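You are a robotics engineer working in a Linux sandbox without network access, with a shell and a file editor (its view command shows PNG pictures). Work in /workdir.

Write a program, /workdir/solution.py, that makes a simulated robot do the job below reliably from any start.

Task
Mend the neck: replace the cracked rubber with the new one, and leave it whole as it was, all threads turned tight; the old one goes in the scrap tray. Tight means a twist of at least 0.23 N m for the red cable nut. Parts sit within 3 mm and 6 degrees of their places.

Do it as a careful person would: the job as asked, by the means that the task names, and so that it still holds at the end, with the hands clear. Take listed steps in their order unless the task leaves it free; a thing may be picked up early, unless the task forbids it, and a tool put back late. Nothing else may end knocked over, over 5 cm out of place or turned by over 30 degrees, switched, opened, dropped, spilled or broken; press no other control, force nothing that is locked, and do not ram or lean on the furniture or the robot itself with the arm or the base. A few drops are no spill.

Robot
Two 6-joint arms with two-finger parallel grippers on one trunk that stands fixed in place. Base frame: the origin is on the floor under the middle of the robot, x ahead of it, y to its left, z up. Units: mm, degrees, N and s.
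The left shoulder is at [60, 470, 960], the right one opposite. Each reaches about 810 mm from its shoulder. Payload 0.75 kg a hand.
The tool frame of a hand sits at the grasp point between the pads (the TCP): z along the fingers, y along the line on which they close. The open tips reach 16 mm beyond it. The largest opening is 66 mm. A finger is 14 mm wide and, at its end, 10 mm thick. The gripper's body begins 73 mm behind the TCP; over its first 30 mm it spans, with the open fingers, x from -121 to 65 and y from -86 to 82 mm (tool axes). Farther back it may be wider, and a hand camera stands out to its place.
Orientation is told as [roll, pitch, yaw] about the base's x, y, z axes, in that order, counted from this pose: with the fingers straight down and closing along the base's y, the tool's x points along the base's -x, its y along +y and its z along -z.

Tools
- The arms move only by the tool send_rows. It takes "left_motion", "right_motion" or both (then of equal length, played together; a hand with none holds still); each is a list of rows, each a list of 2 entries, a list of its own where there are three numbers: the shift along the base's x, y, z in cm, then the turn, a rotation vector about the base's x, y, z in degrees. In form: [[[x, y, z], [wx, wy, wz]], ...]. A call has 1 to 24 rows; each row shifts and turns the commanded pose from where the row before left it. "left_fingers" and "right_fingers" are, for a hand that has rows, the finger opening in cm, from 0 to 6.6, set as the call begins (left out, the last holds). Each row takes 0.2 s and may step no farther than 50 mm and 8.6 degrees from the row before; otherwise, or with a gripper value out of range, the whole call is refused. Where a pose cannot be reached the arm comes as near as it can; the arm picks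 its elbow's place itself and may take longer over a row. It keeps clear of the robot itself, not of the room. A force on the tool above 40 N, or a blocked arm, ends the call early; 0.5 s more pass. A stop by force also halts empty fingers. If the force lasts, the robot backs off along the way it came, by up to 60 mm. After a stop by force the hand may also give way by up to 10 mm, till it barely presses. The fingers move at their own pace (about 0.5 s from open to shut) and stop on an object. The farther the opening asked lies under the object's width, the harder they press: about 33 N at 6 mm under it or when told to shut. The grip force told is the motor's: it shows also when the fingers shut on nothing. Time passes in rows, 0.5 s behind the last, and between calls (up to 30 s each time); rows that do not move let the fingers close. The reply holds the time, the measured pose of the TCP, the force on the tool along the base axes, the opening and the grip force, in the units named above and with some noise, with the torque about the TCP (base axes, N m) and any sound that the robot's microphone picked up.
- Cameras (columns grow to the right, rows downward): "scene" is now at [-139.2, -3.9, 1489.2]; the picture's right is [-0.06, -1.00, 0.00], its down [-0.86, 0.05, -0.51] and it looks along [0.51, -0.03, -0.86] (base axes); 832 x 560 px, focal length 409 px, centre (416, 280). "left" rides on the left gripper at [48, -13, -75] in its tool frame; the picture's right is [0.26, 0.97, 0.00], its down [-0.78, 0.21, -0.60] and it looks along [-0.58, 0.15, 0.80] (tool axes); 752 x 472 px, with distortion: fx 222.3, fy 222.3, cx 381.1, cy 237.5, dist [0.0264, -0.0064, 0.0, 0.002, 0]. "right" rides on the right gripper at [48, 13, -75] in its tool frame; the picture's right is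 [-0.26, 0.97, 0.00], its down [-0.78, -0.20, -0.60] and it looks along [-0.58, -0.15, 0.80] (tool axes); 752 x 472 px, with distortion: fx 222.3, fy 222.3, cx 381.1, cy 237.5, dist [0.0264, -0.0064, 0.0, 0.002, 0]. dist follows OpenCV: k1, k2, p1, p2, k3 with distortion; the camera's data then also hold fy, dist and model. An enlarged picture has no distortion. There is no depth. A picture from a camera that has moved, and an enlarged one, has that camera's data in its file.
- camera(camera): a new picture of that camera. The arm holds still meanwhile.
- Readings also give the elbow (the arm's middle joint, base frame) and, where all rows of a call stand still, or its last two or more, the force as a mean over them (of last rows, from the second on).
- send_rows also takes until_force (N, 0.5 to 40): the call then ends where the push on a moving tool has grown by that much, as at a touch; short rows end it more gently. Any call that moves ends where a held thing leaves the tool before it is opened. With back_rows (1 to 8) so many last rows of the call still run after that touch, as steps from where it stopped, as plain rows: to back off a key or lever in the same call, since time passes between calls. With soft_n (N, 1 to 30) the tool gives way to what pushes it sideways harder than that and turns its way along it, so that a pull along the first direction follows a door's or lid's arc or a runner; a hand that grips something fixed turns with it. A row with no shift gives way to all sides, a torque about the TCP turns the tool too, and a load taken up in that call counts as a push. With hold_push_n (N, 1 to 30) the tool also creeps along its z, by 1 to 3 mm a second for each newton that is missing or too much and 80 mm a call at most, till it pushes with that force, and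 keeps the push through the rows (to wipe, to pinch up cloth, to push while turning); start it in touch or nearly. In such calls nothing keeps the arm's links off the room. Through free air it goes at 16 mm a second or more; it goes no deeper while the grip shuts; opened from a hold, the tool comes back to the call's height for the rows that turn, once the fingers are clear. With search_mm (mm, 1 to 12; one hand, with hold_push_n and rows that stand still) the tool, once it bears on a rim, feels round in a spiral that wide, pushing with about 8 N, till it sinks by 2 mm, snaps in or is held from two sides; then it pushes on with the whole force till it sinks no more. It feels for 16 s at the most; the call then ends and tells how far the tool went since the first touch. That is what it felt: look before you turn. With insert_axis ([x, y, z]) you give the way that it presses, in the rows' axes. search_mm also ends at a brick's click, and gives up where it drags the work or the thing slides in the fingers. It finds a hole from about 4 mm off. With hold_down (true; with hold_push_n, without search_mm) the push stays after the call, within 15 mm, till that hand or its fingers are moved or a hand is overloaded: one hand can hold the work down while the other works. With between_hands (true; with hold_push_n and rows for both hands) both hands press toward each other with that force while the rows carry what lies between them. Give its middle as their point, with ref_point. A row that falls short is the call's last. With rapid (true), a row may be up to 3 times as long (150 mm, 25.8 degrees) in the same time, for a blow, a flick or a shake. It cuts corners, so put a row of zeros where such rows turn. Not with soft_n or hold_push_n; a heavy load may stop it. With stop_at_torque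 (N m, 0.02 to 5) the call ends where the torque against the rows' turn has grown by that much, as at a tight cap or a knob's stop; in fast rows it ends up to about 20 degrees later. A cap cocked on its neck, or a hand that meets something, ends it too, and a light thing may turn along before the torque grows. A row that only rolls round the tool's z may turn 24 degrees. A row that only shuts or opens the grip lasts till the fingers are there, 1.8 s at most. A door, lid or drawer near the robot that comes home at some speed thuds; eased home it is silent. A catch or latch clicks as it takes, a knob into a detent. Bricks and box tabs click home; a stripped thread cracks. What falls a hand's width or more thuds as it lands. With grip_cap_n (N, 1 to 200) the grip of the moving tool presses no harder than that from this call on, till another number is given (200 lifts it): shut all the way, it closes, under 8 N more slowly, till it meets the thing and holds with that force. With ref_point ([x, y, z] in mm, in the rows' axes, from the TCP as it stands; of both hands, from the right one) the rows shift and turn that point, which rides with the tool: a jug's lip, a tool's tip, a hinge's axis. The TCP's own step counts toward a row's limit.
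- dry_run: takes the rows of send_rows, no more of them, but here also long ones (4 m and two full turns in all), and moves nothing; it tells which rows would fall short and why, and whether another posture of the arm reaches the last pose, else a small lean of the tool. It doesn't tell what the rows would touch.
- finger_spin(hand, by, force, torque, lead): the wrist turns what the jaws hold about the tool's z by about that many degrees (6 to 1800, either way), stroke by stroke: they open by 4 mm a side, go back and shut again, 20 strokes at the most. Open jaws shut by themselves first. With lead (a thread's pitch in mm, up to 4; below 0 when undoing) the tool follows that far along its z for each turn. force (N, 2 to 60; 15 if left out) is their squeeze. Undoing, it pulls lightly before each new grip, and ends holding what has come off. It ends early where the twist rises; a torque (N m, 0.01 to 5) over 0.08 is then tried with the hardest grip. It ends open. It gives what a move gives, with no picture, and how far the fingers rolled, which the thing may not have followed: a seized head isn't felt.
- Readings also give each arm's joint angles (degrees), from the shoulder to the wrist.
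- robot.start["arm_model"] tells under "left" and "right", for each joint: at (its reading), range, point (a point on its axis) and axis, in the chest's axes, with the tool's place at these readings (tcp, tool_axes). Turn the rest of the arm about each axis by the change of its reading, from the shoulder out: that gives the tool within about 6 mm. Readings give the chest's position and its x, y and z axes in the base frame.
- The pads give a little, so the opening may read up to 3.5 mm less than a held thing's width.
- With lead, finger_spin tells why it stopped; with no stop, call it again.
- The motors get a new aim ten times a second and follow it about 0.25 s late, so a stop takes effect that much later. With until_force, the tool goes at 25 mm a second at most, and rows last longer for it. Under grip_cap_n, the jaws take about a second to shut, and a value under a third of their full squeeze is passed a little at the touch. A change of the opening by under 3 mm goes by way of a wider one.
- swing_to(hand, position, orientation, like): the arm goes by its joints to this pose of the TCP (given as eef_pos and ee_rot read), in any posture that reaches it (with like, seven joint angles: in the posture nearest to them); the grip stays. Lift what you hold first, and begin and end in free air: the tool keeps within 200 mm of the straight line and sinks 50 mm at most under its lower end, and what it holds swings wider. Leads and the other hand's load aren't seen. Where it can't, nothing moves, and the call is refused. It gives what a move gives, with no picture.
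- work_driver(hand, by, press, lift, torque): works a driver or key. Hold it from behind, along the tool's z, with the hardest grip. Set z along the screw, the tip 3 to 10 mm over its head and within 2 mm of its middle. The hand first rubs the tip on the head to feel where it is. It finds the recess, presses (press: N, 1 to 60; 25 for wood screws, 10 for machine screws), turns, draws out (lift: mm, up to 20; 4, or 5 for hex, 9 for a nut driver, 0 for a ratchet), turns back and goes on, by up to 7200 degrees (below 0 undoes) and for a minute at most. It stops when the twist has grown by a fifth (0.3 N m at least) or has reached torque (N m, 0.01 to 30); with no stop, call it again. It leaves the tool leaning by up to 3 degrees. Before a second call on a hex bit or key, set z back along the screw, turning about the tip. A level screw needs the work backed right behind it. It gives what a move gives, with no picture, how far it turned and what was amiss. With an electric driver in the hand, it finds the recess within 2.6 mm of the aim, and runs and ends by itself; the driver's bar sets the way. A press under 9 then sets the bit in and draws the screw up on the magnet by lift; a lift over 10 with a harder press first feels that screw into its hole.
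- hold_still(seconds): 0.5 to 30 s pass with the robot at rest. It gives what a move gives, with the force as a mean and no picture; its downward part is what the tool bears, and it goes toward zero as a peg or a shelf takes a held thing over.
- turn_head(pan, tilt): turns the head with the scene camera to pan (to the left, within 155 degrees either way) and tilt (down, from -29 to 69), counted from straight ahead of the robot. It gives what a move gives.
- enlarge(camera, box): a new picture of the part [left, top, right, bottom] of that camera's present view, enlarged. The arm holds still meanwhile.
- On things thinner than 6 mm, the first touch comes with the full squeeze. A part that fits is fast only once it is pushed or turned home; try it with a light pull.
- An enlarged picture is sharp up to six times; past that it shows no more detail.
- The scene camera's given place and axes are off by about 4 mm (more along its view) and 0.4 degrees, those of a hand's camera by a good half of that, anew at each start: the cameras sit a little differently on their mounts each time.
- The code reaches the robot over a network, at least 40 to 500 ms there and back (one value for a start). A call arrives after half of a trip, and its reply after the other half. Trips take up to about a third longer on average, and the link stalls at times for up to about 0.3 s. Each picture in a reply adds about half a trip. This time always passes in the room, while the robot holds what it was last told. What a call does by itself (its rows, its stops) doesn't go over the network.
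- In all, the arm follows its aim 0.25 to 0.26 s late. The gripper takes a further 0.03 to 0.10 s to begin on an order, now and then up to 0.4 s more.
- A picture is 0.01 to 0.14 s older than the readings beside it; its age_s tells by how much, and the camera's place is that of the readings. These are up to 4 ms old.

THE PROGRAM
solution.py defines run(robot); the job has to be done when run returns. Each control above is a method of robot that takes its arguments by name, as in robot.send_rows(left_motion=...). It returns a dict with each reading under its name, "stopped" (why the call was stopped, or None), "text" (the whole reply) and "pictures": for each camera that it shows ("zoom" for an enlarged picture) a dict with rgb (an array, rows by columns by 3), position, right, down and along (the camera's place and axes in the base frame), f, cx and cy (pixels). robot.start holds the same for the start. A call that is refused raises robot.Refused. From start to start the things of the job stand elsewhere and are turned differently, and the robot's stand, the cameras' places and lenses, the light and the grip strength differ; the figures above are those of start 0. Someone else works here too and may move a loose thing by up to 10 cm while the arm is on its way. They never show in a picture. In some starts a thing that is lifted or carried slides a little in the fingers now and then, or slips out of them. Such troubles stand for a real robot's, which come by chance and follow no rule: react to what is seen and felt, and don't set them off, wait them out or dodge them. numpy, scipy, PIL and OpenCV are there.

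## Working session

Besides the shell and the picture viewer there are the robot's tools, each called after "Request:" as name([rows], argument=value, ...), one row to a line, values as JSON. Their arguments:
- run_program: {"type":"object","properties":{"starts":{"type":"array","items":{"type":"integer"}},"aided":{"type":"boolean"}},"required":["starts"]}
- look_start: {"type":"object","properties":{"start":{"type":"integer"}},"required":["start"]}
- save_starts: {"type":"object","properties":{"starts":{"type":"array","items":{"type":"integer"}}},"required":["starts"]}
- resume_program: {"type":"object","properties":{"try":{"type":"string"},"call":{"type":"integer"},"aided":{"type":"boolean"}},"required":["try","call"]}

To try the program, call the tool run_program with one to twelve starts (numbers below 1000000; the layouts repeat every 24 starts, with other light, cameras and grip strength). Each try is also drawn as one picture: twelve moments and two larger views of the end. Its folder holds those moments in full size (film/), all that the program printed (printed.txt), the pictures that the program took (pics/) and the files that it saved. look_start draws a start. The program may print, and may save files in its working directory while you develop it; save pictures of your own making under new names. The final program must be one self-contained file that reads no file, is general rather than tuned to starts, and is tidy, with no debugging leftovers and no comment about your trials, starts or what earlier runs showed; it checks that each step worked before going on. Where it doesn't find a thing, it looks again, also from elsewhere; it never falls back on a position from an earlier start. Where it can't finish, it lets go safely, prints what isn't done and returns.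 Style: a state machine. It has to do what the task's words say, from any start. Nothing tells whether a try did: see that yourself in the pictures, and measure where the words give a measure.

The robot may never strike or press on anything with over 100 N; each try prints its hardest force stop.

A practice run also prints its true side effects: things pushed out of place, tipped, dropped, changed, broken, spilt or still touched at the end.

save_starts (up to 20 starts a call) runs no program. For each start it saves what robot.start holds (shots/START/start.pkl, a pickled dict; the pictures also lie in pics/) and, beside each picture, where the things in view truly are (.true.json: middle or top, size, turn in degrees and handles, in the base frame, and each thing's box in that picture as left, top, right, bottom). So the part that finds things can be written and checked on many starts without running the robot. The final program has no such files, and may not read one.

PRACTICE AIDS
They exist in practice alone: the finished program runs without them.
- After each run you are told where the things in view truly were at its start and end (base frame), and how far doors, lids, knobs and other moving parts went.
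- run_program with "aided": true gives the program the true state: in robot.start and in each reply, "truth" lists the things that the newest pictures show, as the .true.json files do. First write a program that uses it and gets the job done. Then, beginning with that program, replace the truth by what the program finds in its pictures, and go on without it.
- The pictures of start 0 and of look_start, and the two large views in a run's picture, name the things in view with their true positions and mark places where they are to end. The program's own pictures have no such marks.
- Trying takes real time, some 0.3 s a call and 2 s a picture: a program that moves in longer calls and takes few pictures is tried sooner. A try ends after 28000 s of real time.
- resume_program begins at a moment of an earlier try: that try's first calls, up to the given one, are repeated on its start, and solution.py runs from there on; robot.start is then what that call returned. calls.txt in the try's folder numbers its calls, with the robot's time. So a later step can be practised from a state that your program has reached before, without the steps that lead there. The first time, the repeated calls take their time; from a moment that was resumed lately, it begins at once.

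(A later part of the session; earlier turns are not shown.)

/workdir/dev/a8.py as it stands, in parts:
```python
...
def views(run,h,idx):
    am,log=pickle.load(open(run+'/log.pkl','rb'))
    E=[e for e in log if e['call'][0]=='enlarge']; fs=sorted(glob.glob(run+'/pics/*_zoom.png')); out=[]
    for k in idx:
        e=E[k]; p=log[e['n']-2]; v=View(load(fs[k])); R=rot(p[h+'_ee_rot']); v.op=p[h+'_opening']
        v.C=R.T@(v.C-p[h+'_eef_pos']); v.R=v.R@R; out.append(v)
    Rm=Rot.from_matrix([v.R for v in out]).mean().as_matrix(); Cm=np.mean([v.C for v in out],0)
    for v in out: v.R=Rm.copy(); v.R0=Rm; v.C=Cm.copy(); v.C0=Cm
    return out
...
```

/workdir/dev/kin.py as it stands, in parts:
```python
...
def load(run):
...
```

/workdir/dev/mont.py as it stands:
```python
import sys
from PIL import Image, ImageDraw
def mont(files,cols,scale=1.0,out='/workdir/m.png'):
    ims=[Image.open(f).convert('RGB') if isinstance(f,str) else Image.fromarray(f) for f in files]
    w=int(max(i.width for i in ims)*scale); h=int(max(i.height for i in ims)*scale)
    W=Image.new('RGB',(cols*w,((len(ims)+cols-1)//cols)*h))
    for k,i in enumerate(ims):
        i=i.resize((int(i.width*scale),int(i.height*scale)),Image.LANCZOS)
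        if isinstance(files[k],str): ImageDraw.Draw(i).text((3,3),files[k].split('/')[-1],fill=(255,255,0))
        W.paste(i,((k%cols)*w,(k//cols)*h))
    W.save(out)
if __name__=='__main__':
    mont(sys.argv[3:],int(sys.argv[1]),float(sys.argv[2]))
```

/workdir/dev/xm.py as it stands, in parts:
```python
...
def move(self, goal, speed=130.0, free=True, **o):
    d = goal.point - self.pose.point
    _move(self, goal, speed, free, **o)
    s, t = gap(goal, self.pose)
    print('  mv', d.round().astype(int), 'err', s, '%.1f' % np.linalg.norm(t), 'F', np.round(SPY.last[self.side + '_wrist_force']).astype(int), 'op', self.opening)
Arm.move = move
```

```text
truly, at the end (base frame, mm): rubber middle [385.0, -27.0, 780.0], turned -90.0 degrees; neck disc middle [385.0, -27.0, 792.0], turned -90.0 degrees; rubber middle [385.0, -27.0, 804.0], turned -90.0 degrees; neck disc middle [385.0, -27.0, 817.0], turned -90.0 degrees; rubber middle [384.0, -27.0, 829.0], turned 38.0 degrees; neck disc middle [385.0, -28.0, 842.0], turned -94.0 degrees; rubber middle [385.0, -28.0, 854.0], turned -93.0 degrees; blue head plate middle [385.0, -27.0, 868.0], turned -78.0 degrees; cable bushing middle [385.0, -28.0, 881.0], turned -90.0 degrees; red cable nut middle [385.0, -27.0, 897.0], turned 24.0 degrees; cracked rubber middle [424.0, -174.0, 752.0], turned -105.0 degrees; neck scrap top [425.0, -172.0, 744.0], turned -90.0 degrees; brown mailer front wall middle [210.0, 443.0, 741.0], turned to 0.0 degrees (shut 90.0, open 0.0); brown mailer right front ear middle [212.0, 355.0, 741.0], turned to -0.0 degrees (shut 90.0, open 0.0); brown mailer middle [279.0, 443.0, 741.0], turned -90.0 degrees; brown mailer right outer wall middle [279.0, 345.0, 741.0], turned to -0.0 degrees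 (shut 90.0, open 0.0)
truly, parts that move: brown mailer right inner wall turns from 90 (shut) to 0 (open) degrees: -0 at the start, -0 to -0 on the way, -0 at the end; brown mailer right wall top turns from 90 (shut) to 0 (open) degrees: -0 at the start, -0 to -0 on the way, -0 at the end; brown mailer right front ear turns from 90 (shut) to 0 (open) degrees: -0 at the start, -0 to -0 on the way, -0 at the end; brown mailer front wall turns from 90 (shut) to 0 (open) degrees: 0 at the start, 0 to 0 on the way, 0 at the end; brown mailer right outer wall turns from 90 (shut) to 0 (open) degrees: -0 at the start, -0 to -0 on the way, -0 at the end; brown mailer right lid wing turns from 90 (shut) to 0 (open) degrees: 0 at the start, 0 to 0 on the way, 0 at the end; brown mailer tuck flap turns from 90 (shut) to 0 (open) degrees: -0 at the start, -0 to -0 on the way, -0 at the end; brown mailer right back ear turns from 90 (shut) to 0 (open) degrees: 0 at the start, 0 to 0 on the way, 0 at the end
385 t720 scrap 1.0
385 t720 The neck is mended and the cracked rubber lies in the scrap tray.

start 33: the program ran to its end; ended at 771 s after 396 calls; force stops 0; side effects: none; picture: runs/021_start33/film.png
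truly, at the start (base frame, mm): rubber middle [435.0, 23.0, 780.0], turned -90.0 degrees; neck disc middle [435.0, 23.0, 792.0], turned -90.0 degrees; rubber middle [435.0, 23.0, 805.0], turned -90.0 degrees; neck disc middle [435.0, 23.0, 817.0], turned -90.0 degrees; rubber middle [358.0, 127.0, 748.0], turned -35.0 degrees; neck disc middle [435.0, 23.0, 842.0], turned -90.0 degrees; rubber middle [435.0, 23.0, 855.0], turned -90.0 degrees; blue head plate middle [435.0, 23.0, 869.0], turned -90.0 degrees; cable bushing middle [435.0, 23.0, 882.0], turned -90.0 degrees; red cable nut middle [435.0, 23.0, 897.0], turned -90.0 degrees; cracked rubber middle [435.0, 23.0, 830.0], turned -90.0 degrees; neck scrap top [475.0, -122.0, 744.0], turned -90.0 degrees; load cell middle [469.0, 323.0, 758.0], turned -90.0 degrees; brown mailer right inner wall middle [329.0, 340.0, 741.0], turned to -0.0 degrees (shut 90.0, open 0.0); brown mailer right wall top middle [329.0, 367.0, 741.0], turned to -0.0 degrees (shut 90.0, open 0.0); brown mailer right outer wall middle [329.0, 395.0, 741.0], turned to -0.0 degrees (shut 90.0, open 0.0)
truly, at the end (base frame, mm): rubber middle [435.0, 23.0, 780.0], turned -90.0 degrees; neck disc middle [435.0, 23.0, 792.0], turned -90.0 degrees; rubber middle [435.0, 23.0, 805.0], turned -90.0 degrees; neck disc middle [435.0, 23.0, 817.0], turned -90.0 degrees; rubber middle [436.0, 23.0, 829.0], turned -36.0 degrees; neck disc middle [435.0, 23.0, 842.0], turned -148.0 degrees; rubber middle [436.0, 23.0, 854.0], turned -89.0 degrees; blue head plate middle [436.0, 23.0, 868.0], turned -88.0 degrees; cable bushing middle [436.0, 23.0, 881.0], turned -90.0 degrees; red cable nut middle [435.0, 23.0, 897.0], turned -95.0 degrees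; cracked rubber middle [472.0, -122.0, 752.0], turned -103.0 degrees; neck scrap top [475.0, -122.0, 744.0], turned -90.0 degrees; brown mailer right front ear middle [262.0, 405.0, 741.0], turned to -0.0 degrees (shut 90.0, open 0.0); brown mailer right outer wall middle [329.0, 395.0, 741.0], turned to -0.0 degrees (shut 90.0, open 0.0); brown mailer right wall top middle [329.0, 367.0, 741.0], turned to -0.0 degrees (shut 90.0, open 0.0); brown mailer right inner wall middle [329.0, 340.0, 741.0], turned to -0.0 degrees (shut 90.0, open 0.0)
truly, parts that move: brown mailer right inner wall turns from 90 (shut) to 0 (open) degrees: -0 at the start, -0 to -0 on the way, -0 at the end; brown mailer right wall top turns from 90 (shut) to 0 (open) degrees: -0 at the start, -0 to -0 on the way, -0 at the end; brown mailer right outer wall turns from 90 (shut) to 0 (open) degrees: -0 at the start, -0 to -0 on the way, -0 at the end; brown mailer right front ear turns from 90 (shut) to 0 (open) degrees: -0 at the start, -0 to -0 on the way, -0 at the end; brown mailer front wall turns from 90 (shut) to 0 (open) degrees: 0 at the start, 0 to 0 on the way, 0 at the end; brown mailer right back ear turns from 90 (shut) to 0 (open) degrees: 0 at the start, 0 to 0 on the way, 0 at the end; brown mailer right lid wing turns from 90 (shut) to 0 (open) degrees: 0 at the start, 0 to 0 on the way, 0 at the end
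396 t771 scrap 1.0
396 t771 The neck is mended and the cracked rubber lies in the scrap tray.

start 35: the program ran to its end; ended at 739 s after 395 calls; force stops 0; side effects: none; picture: runs/021_start35/film.png
truly, at the start (base frame, mm): rubber middle [385.0, -27.0, 780.0], turned -90.0 degrees; neck disc middle [385.0, -27.0, 792.0], turned -90.0 degrees; rubber middle [385.0, -27.0, 805.0], turned -90.0 degrees; neck disc middle [385.0, -27.0, 817.0], turned -90.0 degrees; rubber middle [497.0, 41.0, 748.0], turned -30.0 degrees; neck disc middle [385.0, -27.0, 842.0], turned -90.0 degrees; rubber middle [385.0, -27.0, 855.0], turned -90.0 degrees; blue head plate middle [385.0, -27.0, 869.0], turned -90.0 degrees; cable bushing middle [385.0, -27.0, 882.0], turned -90.0 degrees; red cable nut middle [385.0, -27.0, 897.0], turned -90.0 degrees; cracked rubber middle [385.0, -27.0, 830.0], turned -90.0 degrees; neck scrap top [348.0, 118.0, 744.0], turned -70.0 degrees; scrap tray middle [348.0, 118.0, 752.0], turned -70.0 degrees; load cell middle [419.0, 273.0, 758.0], turned -90.0 degrees; brown mailer right inner wall middle [279.0, 290.0, 741.0], turned to -0.0 degrees (shut 90.0, open 0.0); brown mailer right wall top middle [279.0, 317.0, 741.0], turned to -0.0 degrees (shut 90.0, open 0.0)
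truly, at the end (base frame, mm): rubber middle [385.0, -27.0, 780.0], turned -90.0 degrees; neck disc middle [385.0, -27.0, 792.0], turned -90.0 degrees; rubber middle [385.0, -27.0, 804.0], turned -90.0 degrees; neck disc middle [385.0, -27.0, 817.0], turned -90.0 degrees; rubber middle [385.0, -27.0, 829.0], turned -27.0 degrees; neck disc middle [385.0, -27.0, 842.0], turned -105.0 degrees; rubber middle [385.0, -28.0, 854.0], turned -90.0 degrees; blue head plate middle [385.0, -28.0, 868.0], turned -75.0 degrees; cable bushing middle [386.0, -27.0, 881.0], turned -90.0 degrees; red cable nut middle [385.0, -27.0, 897.0], turned 70.0 degrees; cracked rubber middle [347.0, 116.0, 752.0], turned -80.0 degrees; neck scrap top [349.0, 120.0, 744.0], turned -70.0 degrees; brown mailer right front ear middle [212.0, 354.0, 741.0], turned to -0.0 degrees (shut 90.0, open 0.0); brown mailer right outer wall middle [279.0, 345.0, 741.0], turned to -0.0 degrees (shut 90.0, open 0.0); brown mailer front wall middle [211.0, 443.0, 741.0], turned to 0.0 degrees (shut 90.0, open 0.0); brown mailer middle [279.0, 443.0, 741.0], turned -90.0 degrees
truly, parts that move: brown mailer right inner wall turns from 90 (shut) to 0 (open) degrees: -0 at the start, -0 to -0 on the way, -0 at the end; brown mailer right wall top turns from 90 (shut) to 0 (open) degrees: -0 at the start, -0 to -0 on the way, -0 at the end; brown mailer right front ear turns from 90 (shut) to 0 (open) degrees: -0 at the start, -0 to -0 on the way, -0 at the end; brown mailer right outer wall turns from 90 (shut) to 0 (open) degrees: -0 at the start, -0 to -0 on the way, -0 at the end; brown mailer front wall turns from 90 (shut) to 0 (open) degrees: 0 at the start, 0 to 0 on the way, 0 at the end
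395 t739 scrap 1.0
395 t739 The neck is mended and the cracked rubber lies in the scrap tray.

start 37: the program ran to its end; ended at 749 s after 386 calls; force stops 0; side effects: none; picture: runs/021_start37/film.png
truly, at the start (base frame, mm): rubber middle [435.0, 23.0, 780.0], turned -90.0 degrees; neck disc middle [435.0, 23.0, 792.0], turned -90.0 degrees; rubber middle [435.0, 23.0, 805.0], turned -90.0 degrees; neck disc middle [435.0, 23.0, 817.0], turned -90.0 degrees; rubber middle [581.0, -46.0, 748.0], turned 122.0 degrees; neck disc middle [435.0, 23.0, 842.0], turned -90.0 degrees; rubber middle [435.0, 23.0, 855.0], turned -90.0 degrees; blue head plate middle [435.0, 23.0, 869.0], turned -90.0 degrees; cable bushing middle [435.0, 23.0, 882.0], turned -90.0 degrees; red cable nut middle [435.0, 23.0, 897.0], turned -90.0 degrees; cracked rubber middle [435.0, 23.0, 830.0], turned -90.0 degrees; neck scrap top [376.0, 150.0, 744.0], turned -5.0 degrees; scrap tray middle [376.0, 150.0, 752.0], turned -5.0 degrees; brown mailer right inner wall middle [329.0, 340.0, 741.0], turned to -0.0 degrees (shut 90.0, open 0.0)
truly, at the end (base frame, mm): rubber middle [435.0, 23.0, 780.0], turned -90.0 degrees; neck disc middle [435.0, 23.0, 792.0], turned -90.0 degrees; rubber middle [435.0, 23.0, 804.0], turned -90.0 degrees; neck disc middle [435.0, 23.0, 817.0], turned -90.0 degrees; rubber middle [435.0, 23.0, 829.0], turned 135.0 degrees; neck disc middle [435.0, 23.0, 842.0], turned -90.0 degrees; rubber middle [435.0, 23.0, 854.0], turned -90.0 degrees; blue head plate middle [435.0, 23.0, 868.0], turned -90.0 degrees; cable bushing middle [435.0, 23.0, 881.0], turned -90.0 degrees; red cable nut middle [435.0, 23.0, 897.0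], turned 65.0 degrees; cracked rubber middle [376.0, 148.0, 752.0], turned -85.0 degrees; neck scrap top [376.0, 149.0, 744.0], turned -5.0 degrees; brown mailer right front ear middle [262.0, 404.0, 741.0], turned to -0.0 degrees (shut 90.0, open 0.0); brown mailer right outer wall middle [329.0, 395.0, 741.0], turned to -0.0 degrees (shut 90.0, open 0.0); brown mailer right wall top middle [329.0, 367.0, 741.0], turned to -0.0 degrees (shut 90.0, open 0.0); brown mailer front wall middle [261.0, 493.0, 741.0], turned to 0.0 degrees (shut 90.0, open 0.0)
truly, parts that move: brown mailer right inner wall turns from 90 (shut) to 0 (open) degrees: -0 at the start, -0 to -0 on the way, -0 at the end; brown mailer right front ear turns from 90 (shut) to 0 (open) degrees: -0 at the start, -0 to -0 on the way, -0 at the end; brown mailer right outer wall turns from 90 (shut) to 0 (open) degrees: -0 at the start, -0 to -0 on the way, -0 at the end; brown mailer right wall top turns from 90 (shut) to 0 (open) degrees: -0 at the start, -0 to -0 on the way, -0 at the end; brown mailer front wall turns from 90 (shut) to 0 (open) degrees: 0 at the start, 0 to 0 on the way, 0 at the end; brown mailer right lid wing turns from 90 (shut) to 0 (open) degrees: 0 at the start, 0 to 0 on the way, 0 at the end
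386 t749 scrap 1.0
386 t749 The neck is mended and the cracked rubber lies in the scrap tray.

start 38: the program ran to its end; ended at 706 s after 387 calls; force stops 0; side effects: none; picture: runs/021_start38/film.png
truly, at the start (base frame, mm): rubber middle [435.0, -27.0, 780.0], turned -90.0 degrees; neck disc middle [435.0, -27.0, 792.0], turned -90.0 degrees; rubber middle [435.0, -27.0, 805.0], turned -90.0 degrees; neck disc middle [435.0, -27.0, 817.0], turned -90.0 degrees; rubber middle [375.0, 134.0, 748.0], turned 47.0 degrees; neck disc middle [435.0, -27.0, 842.0], turned -90.0 degrees; rubber middle [435.0, -27.0, 855.0], turned -90.0 degrees; blue head plate middle [435.0, -27.0, 869.0], turned -90.0 degrees; cable bushing middle [435.0, -27.0, 882.0], turned -90.0 degrees; red cable nut middle [435.0, -27.0, 897.0], turned -90.0 degrees; cracked rubber middle [435.0, -27.0, 830.0], turned -90.0 degrees; neck scrap top [475.0, -172.0, 744.0], turned -90.0 degrees; brown mailer right inner wall middle [329.0, 290.0, 741.0], turned to -0.0 degrees (shut 90.0, open 0.0); scrap tray middle [475.0, -172.0, 752.0], turned -90.0 degrees; load cell middle [469.0, 273.0, 758.0], turned -90.0 degrees; brown mailer right wall top middle [329.0, 317.0, 741.0], turned to -0.0 degrees (shut 90.0, open 0.0)
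truly, at the end (base frame, mm): rubber middle [435.0, -27.0, 780.0], turned -90.0 degrees; neck disc middle [435.0, -27.0, 792.0], turned -90.0 degrees; rubber middle [435.0, -27.0, 804.0], turned -90.0 degrees; neck disc middle [435.0, -27.0, 817.0], turned -90.0 degrees; rubber middle [435.0, -27.0, 829.0], turned 55.0 degrees; neck disc middle [435.0, -27.0, 842.0], turned -90.0 degrees; rubber middle [435.0, -27.0, 854.0], turned -90.0 degrees; blue head plate middle [435.0, -27.0, 868.0], turned -90.0 degrees; cable bushing middle [435.0, -26.0, 881.0], turned -61.0 degrees; red cable nut middle [435.0, -27.0, 897.0], turned 27.0 degrees; cracked rubber middle [476.0, -172.0, 752.0], turned -104.0 degrees; neck scrap top [475.0, -172.0, 744.0], turned -90.0 degrees; brown mailer front wall middle [260.0, 443.0, 741.0], turned to 0.0 degrees (shut 90.0, open 0.0); brown mailer right front ear middle [262.0, 355.0, 741.0], turned to -0.0 degrees (shut 90.0, open 0.0); brown mailer middle [329.0, 443.0, 741.0], turned -90.0 degrees; brown mailer right outer wall middle [329.0, 345.0, 741.0], turned to -0.0 degrees (shut 90.0, open 0.0)
truly, parts that move: brown mailer right inner wall turns from 90 (shut) to 0 (open) degrees: -0 at the start, -0 to -0 on the way, -0 at the end; brown mailer right wall top turns from 90 (shut) to 0 (open) degrees: -0 at the start, -0 to -0 on the way, -0 at the end; brown mailer front wall turns from 90 (shut) to 0 (open) degrees: 0 at the start, 0 to 0 on the way, 0 at the end; brown mailer right front ear turns from 90 (shut) to 0 (open) degrees: -0 at the start, -0 to -0 on the way, -0 at the end; brown mailer right outer wall turns from 90 (shut) to 0 (open) degrees: -0 at the start, -0 to -0 on the way, -0 at the end
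387 t706 scrap 1.0
387 t706 The neck is mended and the cracked rubber lies in the scrap tray.

start 41: the program ran to its end; ended at 832 s after 414 calls; force stops 0; side effects: none; picture: runs/021_start41/film.png
truly, at the start (base frame, mm): rubber middle [385.0, -127.0, 780.0], turned -90.0 degrees; neck disc middle [385.0, -127.0, 792.0], turned -90.0 degrees; rubber middle [385.0, -127.0, 805.0], turned -90.0 degrees; neck disc middle [385.0, -127.0, 817.0], turned -90.0 degrees; rubber middle [495.0, -92.0, 748.0], turned 129.0 degrees; neck disc middle [385.0, -127.0, 842.0], turned -90.0 degrees; rubber middle [385.0, -127.0, 855.0], turned -90.0 degrees; blue head plate middle [385.0, -127.0, 869.0], turned -90.0 degrees; cable bushing middle [385.0, -127.0, 882.0], turned -90.0 degrees; red cable nut middle [385.0, -127.0, 897.0], turned -90.0 degrees; cracked rubber middle [385.0, -127.0, 830.0], turned -90.0 degrees; neck scrap top [425.0, -272.0, 744.0], turned -90.0 degrees; load cell middle [419.0, 173.0, 758.0], turned -90.0 degrees; brown mailer right inner wall middle [279.0, 190.0, 741.0], turned to -0.0 degrees (shut 90.0, open 0.0); brown mailer right wall top middle [279.0, 217.0, 741.0], turned to -0.0 degrees (shut 90.0, open 0.0); brown mailer right outer wall middle [279.0, 245.0, 741.0], turned to -0.0 degrees (shut 90.0, open 0.0)
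truly, at the end (base frame, mm): rubber middle [385.0, -127.0, 780.0], turned -90.0 degrees; neck disc middle [385.0, -127.0, 792.0], turned -90.0 degrees; rubber middle [385.0, -127.0, 805.0], turned -90.0 degrees; neck disc middle [385.0, -127.0, 817.0], turned -90.0 degrees; rubber middle [385.0, -127.0, 829.0], turned 42.0 degrees; neck disc middle [385.0, -126.0, 842.0], turned 9.0 degrees; rubber middle [385.0, -127.0, 854.0], turned -90.0 degrees; blue head plate middle [385.0, -127.0, 868.0], turned -90.0 degrees; cable bushing middle [385.0, -127.0, 881.0], turned -91.0 degrees; red cable nut middle [385.0, -127.0, 897.0], turned -48.0 degrees; cracked rubber middle [429.0, -293.0, 752.0], turned -113.0 degrees; neck scrap top [429.0, -293.0, 744.0], turned -107.0 degrees; brown mailer left front ear middle [212.0, 431.0, 741.0], turned to -0.0 degrees (shut 90.0, open 0.0); brown mailer left outer wall middle [279.0, 441.0, 741.0], turned to -0.0 degrees (shut 90.0, open 0.0); brown mailer middle [279.0, 343.0, 741.0], turned -90.0 degrees; brown mailer front wall middle [211.0, 343.0, 741.0], turned to 0.0 degrees (shut 90.0, open 0.0)
truly, parts that move: brown mailer right inner wall turns from 90 (shut) to 0 (open) degrees: -0 at the start, -0 to -0 on the way, -0 at the end; brown mailer right wall top turns from 90 (shut) to 0 (open) degrees: -0 at the start, -0 to -0 on the way, -0 at the end; brown mailer right outer wall turns from 90 (shut) to 0 (open) degrees: -0 at the start, -0 to -0 on the way, -0 at the end; brown mailer left front ear turns from 90 (shut) to 0 (open) degrees: -0 at the start, -0 to -0 on the way, -0 at the end; brown mailer left outer wall turns from 90 (shut) to 0 (open) degrees: -0 at the start, -0 to -0 on the way, -0 at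 the end; brown mailer front wall turns from 90 (shut) to 0 (open) degrees: 0 at the start, 0 to 0 on the way, 0 at the end; brown mailer right back ear turns from 90 (shut) to 0 (open) degrees: 0 at the start, 0 to 0 on the way, 0 at the end; brown mailer right lid wing turns from 90 (shut) to 0 (open) degrees: 0 at the start, 0 to 0 on the way, 0 at the end
414 t832 scrap 1.0
414 t832 The neck is mended and the cracked rubber lies in the scrap tray.

start 42: the program ran to its end; ended at 715 s after 371 calls; force stops 0; side effects: none; picture: runs/021_start42/film.png
truly, at the start (base frame, mm): rubber middle [435.0, 73.0, 780.0], turned -90.0 degrees; neck disc middle [435.0, 73.0, 792.0], turned -90.0 degrees; rubber middle [435.0, 73.0, 805.0], turned -90.0 degrees; neck disc middle [435.0, 73.0, 817.0], turned -90.0 degrees; rubber middle [309.0, 166.0, 748.0], turned -131.0 degrees; neck disc middle [435.0, 73.0, 842.0], turned -90.0 degrees; rubber middle [435.0, 73.0, 855.0], turned -90.0 degrees; blue head plate middle [435.0, 73.0, 869.0], turned -90.0 degrees; cable bushing middle [435.0, 73.0, 882.0], turned -90.0 degrees; red cable nut middle [435.0, 73.0, 897.0], turned -90.0 degrees; cracked rubber middle [435.0, 73.0, 830.0], turned -90.0 degrees; neck scrap top [475.0, -72.0, 744.0], turned -90.0 degrees; scrap tray middle [475.0, -72.0, 752.0], turned -90.0 degrees; brown mailer right inner wall middle [329.0, 390.0, 741.0], turned to -0.0 degrees (shut 90.0, open 0.0); brown mailer right wall top middle [329.0, 417.0, 741.0], turned to -0.0 degrees (shut 90.0, open 0.0); load cell middle [469.0, 373.0, 758.0], turned -90.0 degrees
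truly, at the end (base frame, mm): rubber middle [435.0, 73.0, 780.0], turned -90.0 degrees; neck disc middle [435.0, 73.0, 792.0], turned -90.0 degrees; rubber middle [435.0, 73.0, 804.0], turned -90.0 degrees; neck disc middle [435.0, 73.0, 817.0], turned -90.0 degrees; rubber middle [435.0, 72.0, 829.0], turned -142.0 degrees; neck disc middle [435.0, 72.0, 842.0], turned -90.0 degrees; rubber middle [435.0, 72.0, 854.0], turned -90.0 degrees; blue head plate middle [435.0, 72.0, 868.0], turned -54.0 degrees; cable bushing middle [435.0, 72.0, 881.0], turned -90.0 degrees; red cable nut middle [435.0, 73.0, 897.0], turned 64.0 degrees; cracked rubber middle [473.0, -74.0, 752.0], turned -96.0 degrees; neck scrap top [475.0, -72.0, 744.0], turned -90.0 degrees; brown mailer right front ear middle [262.0, 454.0, 741.0], turned to -0.0 degrees (shut 90.0, open 0.0); brown mailer right wall top middle [329.0, 417.0, 741.0], turned to -0.0 degrees (shut 90.0, open 0.0); brown mailer right inner wall middle [329.0, 390.0, 741.0], turned to -0.0 degrees (shut 90.0, open 0.0); brown mailer right outer wall middle [329.0, 445.0, 741.0], turned to -0.0 degrees (shut 90.0, open 0.0)
truly, parts that move: brown mailer right inner wall turns from 90 (shut) to 0 (open) degrees: -0 at the start, -0 to -0 on the way, -0 at the end; brown mailer right wall top turns from 90 (shut) to 0 (open) degrees: -0 at the start, -0 to -0 on the way, -0 at the end; brown mailer right front ear turns from 90 (shut) to 0 (open) degrees: -0 at the start, -0 to -0 on the way, -0 at the end; brown mailer right outer wall turns from 90 (shut) to 0 (open) degrees: -0 at the start, -0 to -0 on the way, -0 at the end; brown mailer right back ear turns from 90 (shut) to 0 (open) degrees: 0 at the start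, 0 to 0 on the way, 0 at the end; brown mailer right lid wing turns from 90 (shut) to 0 (open) degrees: 0 at the start, 0 to 0 on the way, 0 at the end
371 t715 scrap 1.0
371 t715 The neck is mended and the cracked rubber lies in the scrap tray.

start 44: the program ran to its end; ended at 779 s after 386 calls; force stops 0; side effects: none; picture: runs/021_start44/film.png
truly, at the start (base frame, mm): rubber middle [435.0, -77.0, 780.0], turned -90.0 degrees; neck disc middle [435.0, -77.0, 792.0], turned -90.0 degrees; rubber middle [435.0, -77.0, 805.0], turned -90.0 degrees; neck disc middle [435.0, -77.0, 817.0], turned -90.0 degrees; rubber middle [464.0, 112.0, 748.0], turned 131.0 degrees; neck disc middle [435.0, -77.0, 842.0], turned -90.0 degrees; rubber middle [435.0, -77.0, 855.0], turned -90.0 degrees; blue head plate middle [435.0, -77.0, 869.0], turned -90.0 degrees; cable bushing middle [435.0, -77.0, 882.0], turned -90.0 degrees; red cable nut middle [435.0, -77.0, 897.0], turned -90.0 degrees; cracked rubber middle [435.0, -77.0, 830.0], turned -90.0 degrees; neck scrap top [475.0, -222.0, 744.0], turned -90.0 degrees; scrap tray middle [475.0, -222.0, 752.0], turned -90.0 degrees; brown mailer right inner wall middle [329.0, 240.0, 741.0], turned to -0.0 degrees (shut 90.0, open 0.0); brown mailer right wall top middle [329.0, 267.0, 741.0], turned to -0.0 degrees (shut 90.0, open 0.0); brown mailer right outer wall middle [329.0, 295.0, 741.0], turned to -0.0 degrees (shut 90.0, open 0.0)
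truly, at the end (base frame, mm): rubber middle [435.0, -77.0, 780.0], turned -90.0 degrees; neck disc middle [435.0, -77.0, 792.0], turned -90.0 degrees; rubber middle [435.0, -77.0, 804.0], turned -90.0 degrees; neck disc middle [435.0, -77.0, 817.0], turned -90.0 degrees; rubber middle [435.0, -77.0, 829.0], turned 113.0 degrees; neck disc middle [435.0, -77.0, 842.0], turned -92.0 degrees; rubber middle [435.0, -77.0, 854.0], turned -90.0 degrees; blue head plate middle [435.0, -76.0, 868.0], turned -89.0 degrees; cable bushing middle [435.0, -76.0, 881.0], turned -91.0 degrees; red cable nut middle [435.0, -77.0, 897.0], turned -153.0 degrees; cracked rubber middle [475.0, -220.0, 752.0], turned -108.0 degrees; neck scrap top [475.0, -222.0, 744.0], turned -90.0 degrees; brown mailer front wall middle [260.0, 393.0, 741.0], turned to 0.0 degrees (shut 90.0, open 0.0); brown mailer left front ear middle [262.0, 481.0, 741.0], turned to -0.0 degrees (shut 90.0, open 0.0); brown mailer middle [329.0, 393.0, 741.0], turned -90.0 degrees; brown mailer right front ear middle [262.0, 305.0, 741.0], turned to -0.0 degrees (shut 90.0, open 0.0)
truly, parts that move: brown mailer right inner wall turns from 90 (shut) to 0 (open) degrees: -0 at the start, -0 to -0 on the way, -0 at the end; brown mailer right wall top turns from 90 (shut) to 0 (open) degrees: -0 at the start, -0 to -0 on the way, -0 at the end; brown mailer right outer wall turns from 90 (shut) to 0 (open) degrees: -0 at the start, -0 to -0 on the way, -0 at the end; brown mailer front wall turns from 90 (shut) to 0 (open) degrees: 0 at the start, 0 to 0 on the way, 0 at the end; brown mailer left front ear turns from 90 (shut) to 0 (open) degrees: -0 at the start, -0 to -0 on the way, -0 at the end; brown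 mailer right front ear turns from 90 (shut) to 0 (open) degrees: -0 at the start, -0 to -0 on the way, -0 at the end; brown mailer right lid wing turns from 90 (shut) to 0 (open) degrees: 0 at the start, 0 to 0 on the way, 0 at the end; brown mailer right back ear turns from 90 (shut) to 0 (open) degrees: 0 at the start, 0 to 0 on the way, 0 at the end
386 t778 scrap 1.0
386 t778 The neck is mended and the cracked rubber lies in the scrap tray.

start 46: the program ran to its end; ended at 739 s after 390 calls; force stops 0; side effects: none; picture: runs/021_start46/film.png
truly, at the start (base frame, mm): rubber middle [435.0, 23.0, 780.0], turned -90.0 degrees; neck disc middle [435.0, 23.0, 792.0], turned -90.0 degrees; rubber middle [435.0, 23.0, 805.0], turned -90.0 degrees; neck disc middle [435.0, 23.0, 817.0], turned -90.0 degrees; rubber middle [483.0, 171.0, 748.0], turned -21.0 degrees; neck disc middle [435.0, 23.0, 842.0], turned -90.0 degrees; rubber middle [435.0, 23.0, 855.0], turned -90.0 degrees; blue head plate middle [435.0, 23.0, 869.0], turned -90.0 degrees; cable bushing middle [435.0, 23.0, 882.0], turned -90.0 degrees; red cable nut middle [435.0, 23.0, 897.0], turned -90.0 degrees; cracked rubber middle [435.0, 23.0, 830.0], turned -90.0 degrees; neck scrap top [475.0, -122.0, 744.0], turned -90.0 degrees; brown mailer right inner wall middle [329.0, 340.0, 741.0], turned to -0.0 degrees (shut 90.0, open 0.0); scrap tray middle [475.0, -122.0, 752.0], turned -90.0 degrees; load cell middle [469.0, 323.0, 758.0], turned -90.0 degrees; brown mailer right wall top middle [329.0, 367.0, 741.0], turned to -0.0 degrees (shut 90.0, open 0.0)
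truly, at the end (base frame, mm): rubber middle [435.0, 23.0, 780.0], turned -90.0 degrees; neck disc middle [435.0, 23.0, 792.0], turned -90.0 degrees; rubber middle [435.0, 23.0, 805.0], turned -90.0 degrees; neck disc middle [435.0, 23.0, 817.0], turned -90.0 degrees; rubber middle [435.0, 24.0, 829.0], turned -36.0 degrees; neck disc middle [435.0, 23.0, 842.0], turned -90.0 degrees; rubber middle [435.0, 23.0, 854.0], turned -90.0 degrees; blue head plate middle [435.0, 23.0, 868.0], turned -88.0 degrees; cable bushing middle [435.0, 23.0, 881.0], turned -90.0 degrees; red cable nut middle [435.0, 23.0, 897.0], turned 83.0 degrees; cracked rubber middle [476.0, -123.0, 752.0], turned -103.0 degrees; neck scrap top [475.0, -122.0, 744.0], turned -90.0 degrees; brown mailer right front ear middle [262.0, 404.0, 741.0], turned to -0.0 degrees (shut 90.0, open 0.0); brown mailer right outer wall middle [329.0, 395.0, 741.0], turned to -0.0 degrees (shut 90.0, open 0.0); brown mailer right wall top middle [329.0, 367.0, 741.0], turned to -0.0 degrees (shut 90.0, open 0.0); brown mailer front wall middle [261.0, 493.0, 741.0], turned to 0.0 degrees (shut 90.0, open 0.0)
truly, parts that move: brown mailer right inner wall turns from 90 (shut) to 0 (open) degrees: -0 at the start, -0 to -0 on the way, -0 at the end; brown mailer right wall top turns from 90 (shut) to 0 (open) degrees: -0 at the start, -0 to -0 on the way, -0 at the end; brown mailer right front ear turns from 90 (shut) to 0 (open) degrees: -0 at the start, -0 to -0 on the way, -0 at the end; brown mailer right outer wall turns from 90 (shut) to 0 (open) degrees: -0 at the start, -0 to -0 on the way, -0 at the end; brown mailer front wall turns from 90 (shut) to 0 (open) degrees: 0 at the start, 0 to 0 on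 the way, 0 at the end; brown mailer right back ear turns from 90 (shut) to 0 (open) degrees: 0 at the start, 0 to 0 on the way, 0 at the end; brown mailer right lid wing turns from 90 (shut) to 0 (open) degrees: 0 at the start, 0 to 0 on the way, 0 at the end
390 t739 scrap 1.0
390 t739 The neck is mended and the cracked rubber lies in the scrap tray.
```

```bash
cd /workdir && cat > dev/summ.py <<'E'
import pickle,sys,glob,numpy as np
for d in sorted(glob.glob(f'/workdir/runs/{sys.argv[1]}_start*'),key=lambda d:int(d.split('start')[1])):
    L=pickle.load(open(d+'/log.pkl','rb')); txt=open(d+'/log.txt').read().splitlines()
    sv=[l for l in txt if 'survey [' in l][0]; o=np.array([float(x) for x in sv.split('[')[1].split(']')[0].split()])
    turns=[l for l in txt if ' turn ' in l][-2:]
    print(d.split('/')[-1],' | '.join('%s %s'%(l.split()[3],l.split(']')[1].strip()) for l in turns))
    for l in txt:
        if 'Setback' in l or 'bad hold' in l or 'CRASH' in l or 'Not done' in l:
            c=int(l.split()[0]); extra=''
            if 'left the tool' in l:
                e=L[c]; side='left' if 'left_motion' in e['call'][1] else 'right'; extra=np.round(np.array(e[side+'_eef_pos'])-o)
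                extra=str(extra)+' '+[m for m in txt if ' pick ' in m and int(m.split()[0])<=c or '== undo' in m][-1].split('[')[0].split('pick')[-1]
            print('    ',l.replace('; the commanded pose is now the measured one','')[:120],extra)
    last=None
    for i,e in enumerate(L):
        for t in e.get('truth') or []:
            if t['name']=='neck scrap':
                p=np.array(t['top'])
                if last is not None and np.linalg.norm(p-last)>1.9: print('     tray moved at',i,p-last)
                last=p
E
python3 dev/summ.py 021
```

```text
021_start26 -103.49 -0.2 True | -10.32 -0.07 True
021_start28 -126.09 -0.21 True | -15.97 -0.03 True
     113 t199 Setback in lay_down: stopped in row 8 (left hand): the held thing left the tool [-12. 156. 842.]  head plate 
021_start30 -143.58 -0.19 True | -7.96 -0.09 True
     218 t405 Setback in fetch: the fingers did not get the rubber 
     235 t439 Setback in fetch: the fingers met something beside the rubber 
021_start31 -136.23 -0.23 True | -5.87 -0.18 True
     123 t224 Setback in take_off: the fingers did not get the rubber 
021_start33 -103.21 -0.2 True | -9.93 -0.05 True
     132 t252 Setback in lay_down: stopped in row 12 (left hand): the held thing left the tool [-102. -103.  780.]  rubber 
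021_start35 -129.91 -0.16 True | -6.42 -0.21 True
     180 t336 Setback in put_on: the rubber stuck on the rod 
     229 t439 Setback in put_on: the rubber missed the rod 
     235 t454 Setback in put_on: the rubber missed the rod 
     241 t471 Setback in put_on: the rubber missed the rod 
     tray moved at 158 [1. 2. 0.]
021_start37 -125.38 -0.18 True | -12.69 -0.08 True
     182 t360 Setback in put_on: the rubber stuck on the rod 
021_start38 -129.13 -0.2 True | -16.75 -0.18 True
021_start41 -90.82 -0.19 True | -17.16 -0.24 True
     143 t274 Setback in lay_down: stopped in row 9 (right hand): the held thing left the tool [ 149. -101.  935.]  neck disc 
     244 t494 Setback in put_on: the rubber missed the rod 
     250 t511 Setback in put_on: the rubber missed the rod 
     256 t528 Setback in put_on: the rubber missed the rod 
     tray moved at 143 [  4. -21.   0.]
021_start42 -113.0 -0.18 True | -17.5 -0.14 True
     109 t207 Setback in lay_down: stopped in row 10 (left hand): the held thing left the tool [ 69. 137. 945.]  head plate 
021_start44 -147.28 -0.18 True | -10.29 -0.05 True
021_start46 -107.09 -0.17 True | -12.92 -0.07 True
```

```bash
cd /workdir && cat > dev/tt.py <<'E'
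# truth of the part nearest to the hand along calls: dev/tt.py run a b name
import pickle,sys,numpy as np
np.set_printoptions(precision=1,suppress=True)
d=f'/workdir/runs/{sys.argv[1]}'; L=pickle.load(open(d+'/log.pkl','rb')); txt=open(d+'/log.txt').read().splitlines()
rod=np.array([t for t in L[0]['truth'] if t['name']=='neck disc'][0]['centre'])*[1,1,0]
side='left'
for c in range(int(sys.argv[2]),int(sys.argv[3])+1):
    e=L[c]; name,kw=e['call']
    side='left' if 'left_motion' in kw or kw.get('hand')=='left' else 'right' if 'right_motion' in kw or kw.get('hand')=='right' else side
    if side+'_eef_pos' in e:
        p=np.array(e[side+'_eef_pos']); T=[t for t in e.get('truth',[]) if sys.argv[4] in t['name'] and 'centre' in t]
        t=min(T,key=lambda t:np.linalg.norm(t['centre']-p)) if T else None
        print(c,name[:5],len(kw.get(side+'_motion',[])),'hand',p-rod,'op',e[side+'_opening'],'F',np.array(e[side+'_wrist_force']).round(),t and (np.array(t['centre'])-rod),t and t['tilt'])
    for l in txt:
        if l.startswith(f'{c} ') and '==' not in l: print('      ',' '.join(l.split()[2:]).replace('[ ','[')[:120])
E
python3 dev/tt.py 021_start35 172 181 rubber; python3 dev/tt.py 021_start35 222 247 rubber
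```

```text
172 send_ 5 hand [112.7  65.7 922.1] op 46.4 F [ 8. -8.  0.] [110.  69. 916.] 2
173 send_ 9 hand [  3.   -0.5 927.4] op 46.4 F [ 1. -2. -2.] [ -1.   1. 920.] 1
       neck 0.92
       shift [-2.1 14.3 1.6] change [0. 0.1 -0.4] offsets [-2.6 -0.1 -0. 7.3 -2.1 -0.1]
       held rubber [1.3 0.1 0.2] [-0.6 -0.3 57. ] 2.36
175 send_ 4 hand [  5.2  -1.3 916.3] op 46.4 F [ 4. -7.  0.] [  1.   0. 909.] 0
176 send_ 4 hand [  4.5  -0.9 917.2] op 46.4 F [-0. -1. -2.] [  0.   1. 910.] 1
177 send_ 4 hand [  4.   -0.7 916.1] op 46.4 F [ 5. -7. -0.] [  0.   1. 909.] 0
178 send_ 4 hand [  4.3  -0.9 921.1] op 46.4 F [-1.  3. -2.] [  0.   1. 914.] 0
179 send_ 23 hand [  3.8  -2.  909.3] op 46.4 F [-1.  0. -1.] [  0.   0. 903.] 0
       wriggle rubber 7.81 [-0.3 -0.9 5.2]
180 send_ 13 hand [  3.2  -2.9 847. ] op 46.4 F [-5.  8.  2.] [  0.  -1. 840.] 0
       Setback in put_on: the rubber stuck on the rod
181 send_ 12 hand [  3.6  -1.  938.2] op 46.4 F [-0. -1. -3.] [ -1.   1. 931.] 0
222 send_ 7 hand [112.7 -87.1 760.6] op 61.9 F [-3. -2.  0.] [110. -80. 748.] 0
223 send_ 1 hand [112.9 -87.3 760.8] op 46.5 F [-4. -2. -0.] [110. -80. 748.] 0
       pick rubber [3.6 -0. 11.2] 11.93 46.5
224 send_ 21 hand [110.6 -86.3 942.1] op 46.5 F [-0. -1. -1.] [109. -81. 929.] 0
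225 send_ 9 hand [  1.2  -7.3 944.3] op 46.5 F [-2. -3. -2.] [  0.  -1. 931.] 0
       neck 0.8
       shift [0.2 10.7 -2.6] change [-0.1 -1.4 -1.1] offsets [1.1 0.1 0. -3.9 -2.2 1.2]
       held rubber [0.2 0. 0. ] [-0.2 0.1 57. ] 2.5
227 send_ 5 hand [  2.6  -6.  927.4] op 46.5 F [ 0.  0. -1.] [  1.   1. 914.] 0
228 send_ 23 hand [  5.5  -4.3 923.9] op 46.5 F [-1. -2.  9.] [  4.   2. 911.] 1
       wriggle rubber 0.0 [3.8 1. 13. ]
229 send_ 23 hand [  6.   -3.2 924.1] op 46.5 F [-2. -1.  7.] [  4.   4. 911.] 1
       wriggle rubber -0.2 [4.3 2.2 13.2]
       Setback in put_on: the rubber missed the rod
230 send_ 6 hand [  5.9  -2.9 944.7] op 46.5 F [-0. -1. -0.] [  5.   4. 932.] 1
231 send_ 4 hand [  1.1  -6.1 945.8] op 46.5 F [-0. -0. -1.] [  0.   0. 932.] 0
       neck 0.82
       shift [-0.6 8. -5.7] change [-0. -1.7 -3.9] offsets [1. 0.1 0. -3.4 -2.8 1. ]
       held rubber [0. 0. 0.] [0.2 -0.1 57. ] 2.51
233 send_ 5 hand [  1.7  -4.  932.4] op 46.5 F [-2. -2. -1.] [  0.   2. 919.] 1
234 send_ 23 hand [  1.3  -1.7 923.7] op 46.5 F [1. 2. 8.] [  0.   5. 911.] 1
       wriggle rubber 3.57 [-0.3 2.7 9.4]
235 send_ 23 hand [  1.5  -2.2 923.7] op 46.5 F [2. 2. 7.] [  0.   4. 911.] 0
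       wriggle rubber 3.57 [-0.1 2.3 9.4]
       Setback in put_on: the rubber missed the rod
236 send_ 6 hand [  1.2  -1.5 950.6] op 46.5 F [-0. -1. -1.] [  0.   5. 938.] 0
237 send_ 4 hand [ -0.2  -5.1 950.4] op 46.5 F [-2. -2. -1.] [ -1.   1. 937.] 1
       neck 0.82
       shift [-1. 7.9 -5.9] change [-0.2 -0.1 -0.3] offsets [1. 0.1 0. -3.5 -2.8 1. ]
       held rubber [0. 0. 0.] [0. -0. 57.] 2.5
239 send_ 6 hand [  0.7  -3.7 931.1] op 46.5 F [1. 2. 1.] [ -1.   3. 918.] 1
240 send_ 23 hand [  0.6  -2.  924.1] op 46.5 F [-3. -1.  6.] [ -1.   4. 911.] 0
       wriggle rubber 3.48 [-1.1 2.3 9.5]
241 send_ 23 hand [  1.5  -1.4 923.8] op 46.5 F [-2. -2.  4.] [  0.   5. 911.] 0
       wriggle rubber 3.78 [-0.2 2.9 9.2]
       Setback in put_on: the rubber missed the rod
242 send_ 6 hand [  0.7  -0.9 949.9] op 46.5 F [ 0.  0. -0.] [  0.   6. 937.] 0
243 send_ 4 hand [ -0.5  -4.2 949.6] op 46.5 F [ 2.  2. -0.] [ -1.   2. 937.] 1
       neck 0.85
       shift [-1. 7.9 -5.7] change [0.1 -0.1 0.3] offsets [1. 0.1 0. -3.5 -2.8 1. ]
       held rubber [0.1 -0. -0.1] [0. -0. 57.] 2.53
245 send_ 6 hand [  0.7  -3.5 930.3] op 46.5 F [-1. -2. -2.] [ -1.   3. 917.] 1
246 send_ 23 hand [  1.8  -5.8 914.2] op 46.5 F [-1. -1. -1.] [  0.   1. 901.] 2
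       wriggle rubber 13.34 [0.3 -1.5 -0.4]
247 send_ 9 hand [  2.6  -5.9 872.1] op 46.5 F [-2. -3. -3.] [  0.   0. 859.] 2
```

```bash
cd /workdir && python3 dev/tt.py 021_start41 239 262 rubber | grep -v "send_ [456] hand.*9[345][0-9]\.[0-9]\] op"; ls runs/021_start35/fit_022* runs/021_start35/fit_023* runs/021_start41/fit_024*; python3 dev/mont.py 2 0.85 $(ls runs/021_start35/fit_0226* runs/021_start35/fit_0232* runs/021_start41/fit_024[0-9]* | head -4)
```

```text
240 send_ 10 hand [ -1.9   5.4 946. ] op 46.4 F [-0. -0. -1.] [ -4.  -2. 934.] 0
       neck 0.83
       shift [1.5 -8.1 -2. ] change [-0.7 -3.2 -3.1] offsets [-1.4 0. 0. 4. 0.1 -0.7]
       held rubber [0.1 -0.2 2.5] [0.2 -0.3 57. ] 2.5
242 send_ 6 hand [  1.7   9.5 928.6] op 46.4 F [-1. -2. -1.] [  0.   2. 916.] 1
243 send_ 23 hand [  2.5  13.1 922.9] op 46.4 F [-4. -2. 12.] [  1.   6. 911.] 1
       wriggle rubber 2.56 [0.8 3.3 10.5]
244 send_ 23 hand [  3.5  13.9 923.1] op 46.4 F [-1. -1.  7.] [  2.   6. 911.] 1
       wriggle rubber 2.47 [1.9 4. 10.6]
       Setback in put_on: the rubber missed the rod
245 send_ 6 hand [  3.4  13.7 947. ] op 46.4 F [ 0.  0. -1.] [  2.   6. 935.] 1
       neck 0.85
       shift [1.4 -8. -1.4] change [0. -0. 0.6] offsets [-1.4 0. 0. 4. 0.1 -0.7]
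       held rubber [-0. -0. 0.] [-0. -0.1 57. ] 2.51
248 send_ 6 hand [  2.2  10.3 928.9] op 46.4 F [ 0.  2. -2.] [  0.   3. 917.] 1
249 send_ 23 hand [  1.6  12.5 922.9] op 46.4 F [-5. -3. 13.] [  0.   5. 911.] 1
       wriggle rubber 1.94 [0.1 2.7 11.1]
250 send_ 23 hand [  2.7  12.6 923.1] op 46.4 F [-2. -2.  8.] [  1.   5. 911.] 1
       wriggle rubber 1.78 [1.1 2.7 11.3]
       Setback in put_on: the rubber missed the rod
       neck 0.87
       shift [1.3 -8.1 -1.6] change [-0.1 -0.1 -0.2] offsets [-1.4 0. 0. 4. 0.1 -0.7]
       held rubber [-0.1 0. 0.1] [0.2 0.1 57. ] 2.49
254 send_ 6 hand [  2.6   9.7 928.7] op 46.4 F [ 1. -0. -0.] [  1.   2. 917.] 1
255 send_ 23 hand [  1.9  11.6 922.9] op 46.4 F [-4. -5. 12.] [  0.   4. 911.] 1
       wriggle rubber 1.99 [0.2 1.7 11.1]
256 send_ 23 hand [  3.   12.8 923. ] op 46.4 F [-3. -2.  9.] [  2.   5. 911.] 1
       wriggle rubber 1.98 [1.3 2.8 11.1]
       Setback in put_on: the rubber missed the rod
       neck 0.83
       shift [1.3 -8.2 -1.7] change [0.1 -0.1 -0.1] offsets [-1.4 0. 0. 4. 0.1 -0.7]
       held rubber [0.1 -0. -0.1] [0.2 -0.2 57. ] 2.5
260 send_ 6 hand [  2.3  10.2 929.1] op 46.4 F [ 1.  0. -1.] [  0.   3. 917.] 1
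261 send_ 23 hand [  1.3   8.3 911. ] op 46.4 F [-0. -0. -2.] [  0.   1. 899.] 1
       wriggle rubber 14.07 [-0.2 -1.7 -1.1]
262 send_ 9 hand [  1.4   8.3 867.4] op 46.4 F [ 1. -1.  0.] [  0.   0. 856.] 2
runs/021_start35/fit_0220_028.jpg
runs/021_start35/fit_0226_029.jpg
runs/021_start35/fit_0232_030.jpg
runs/021_start35/fit_0238_031.jpg
runs/021_start41/fit_0241_033.jpg
runs/021_start41/fit_0247_034.jpg
```

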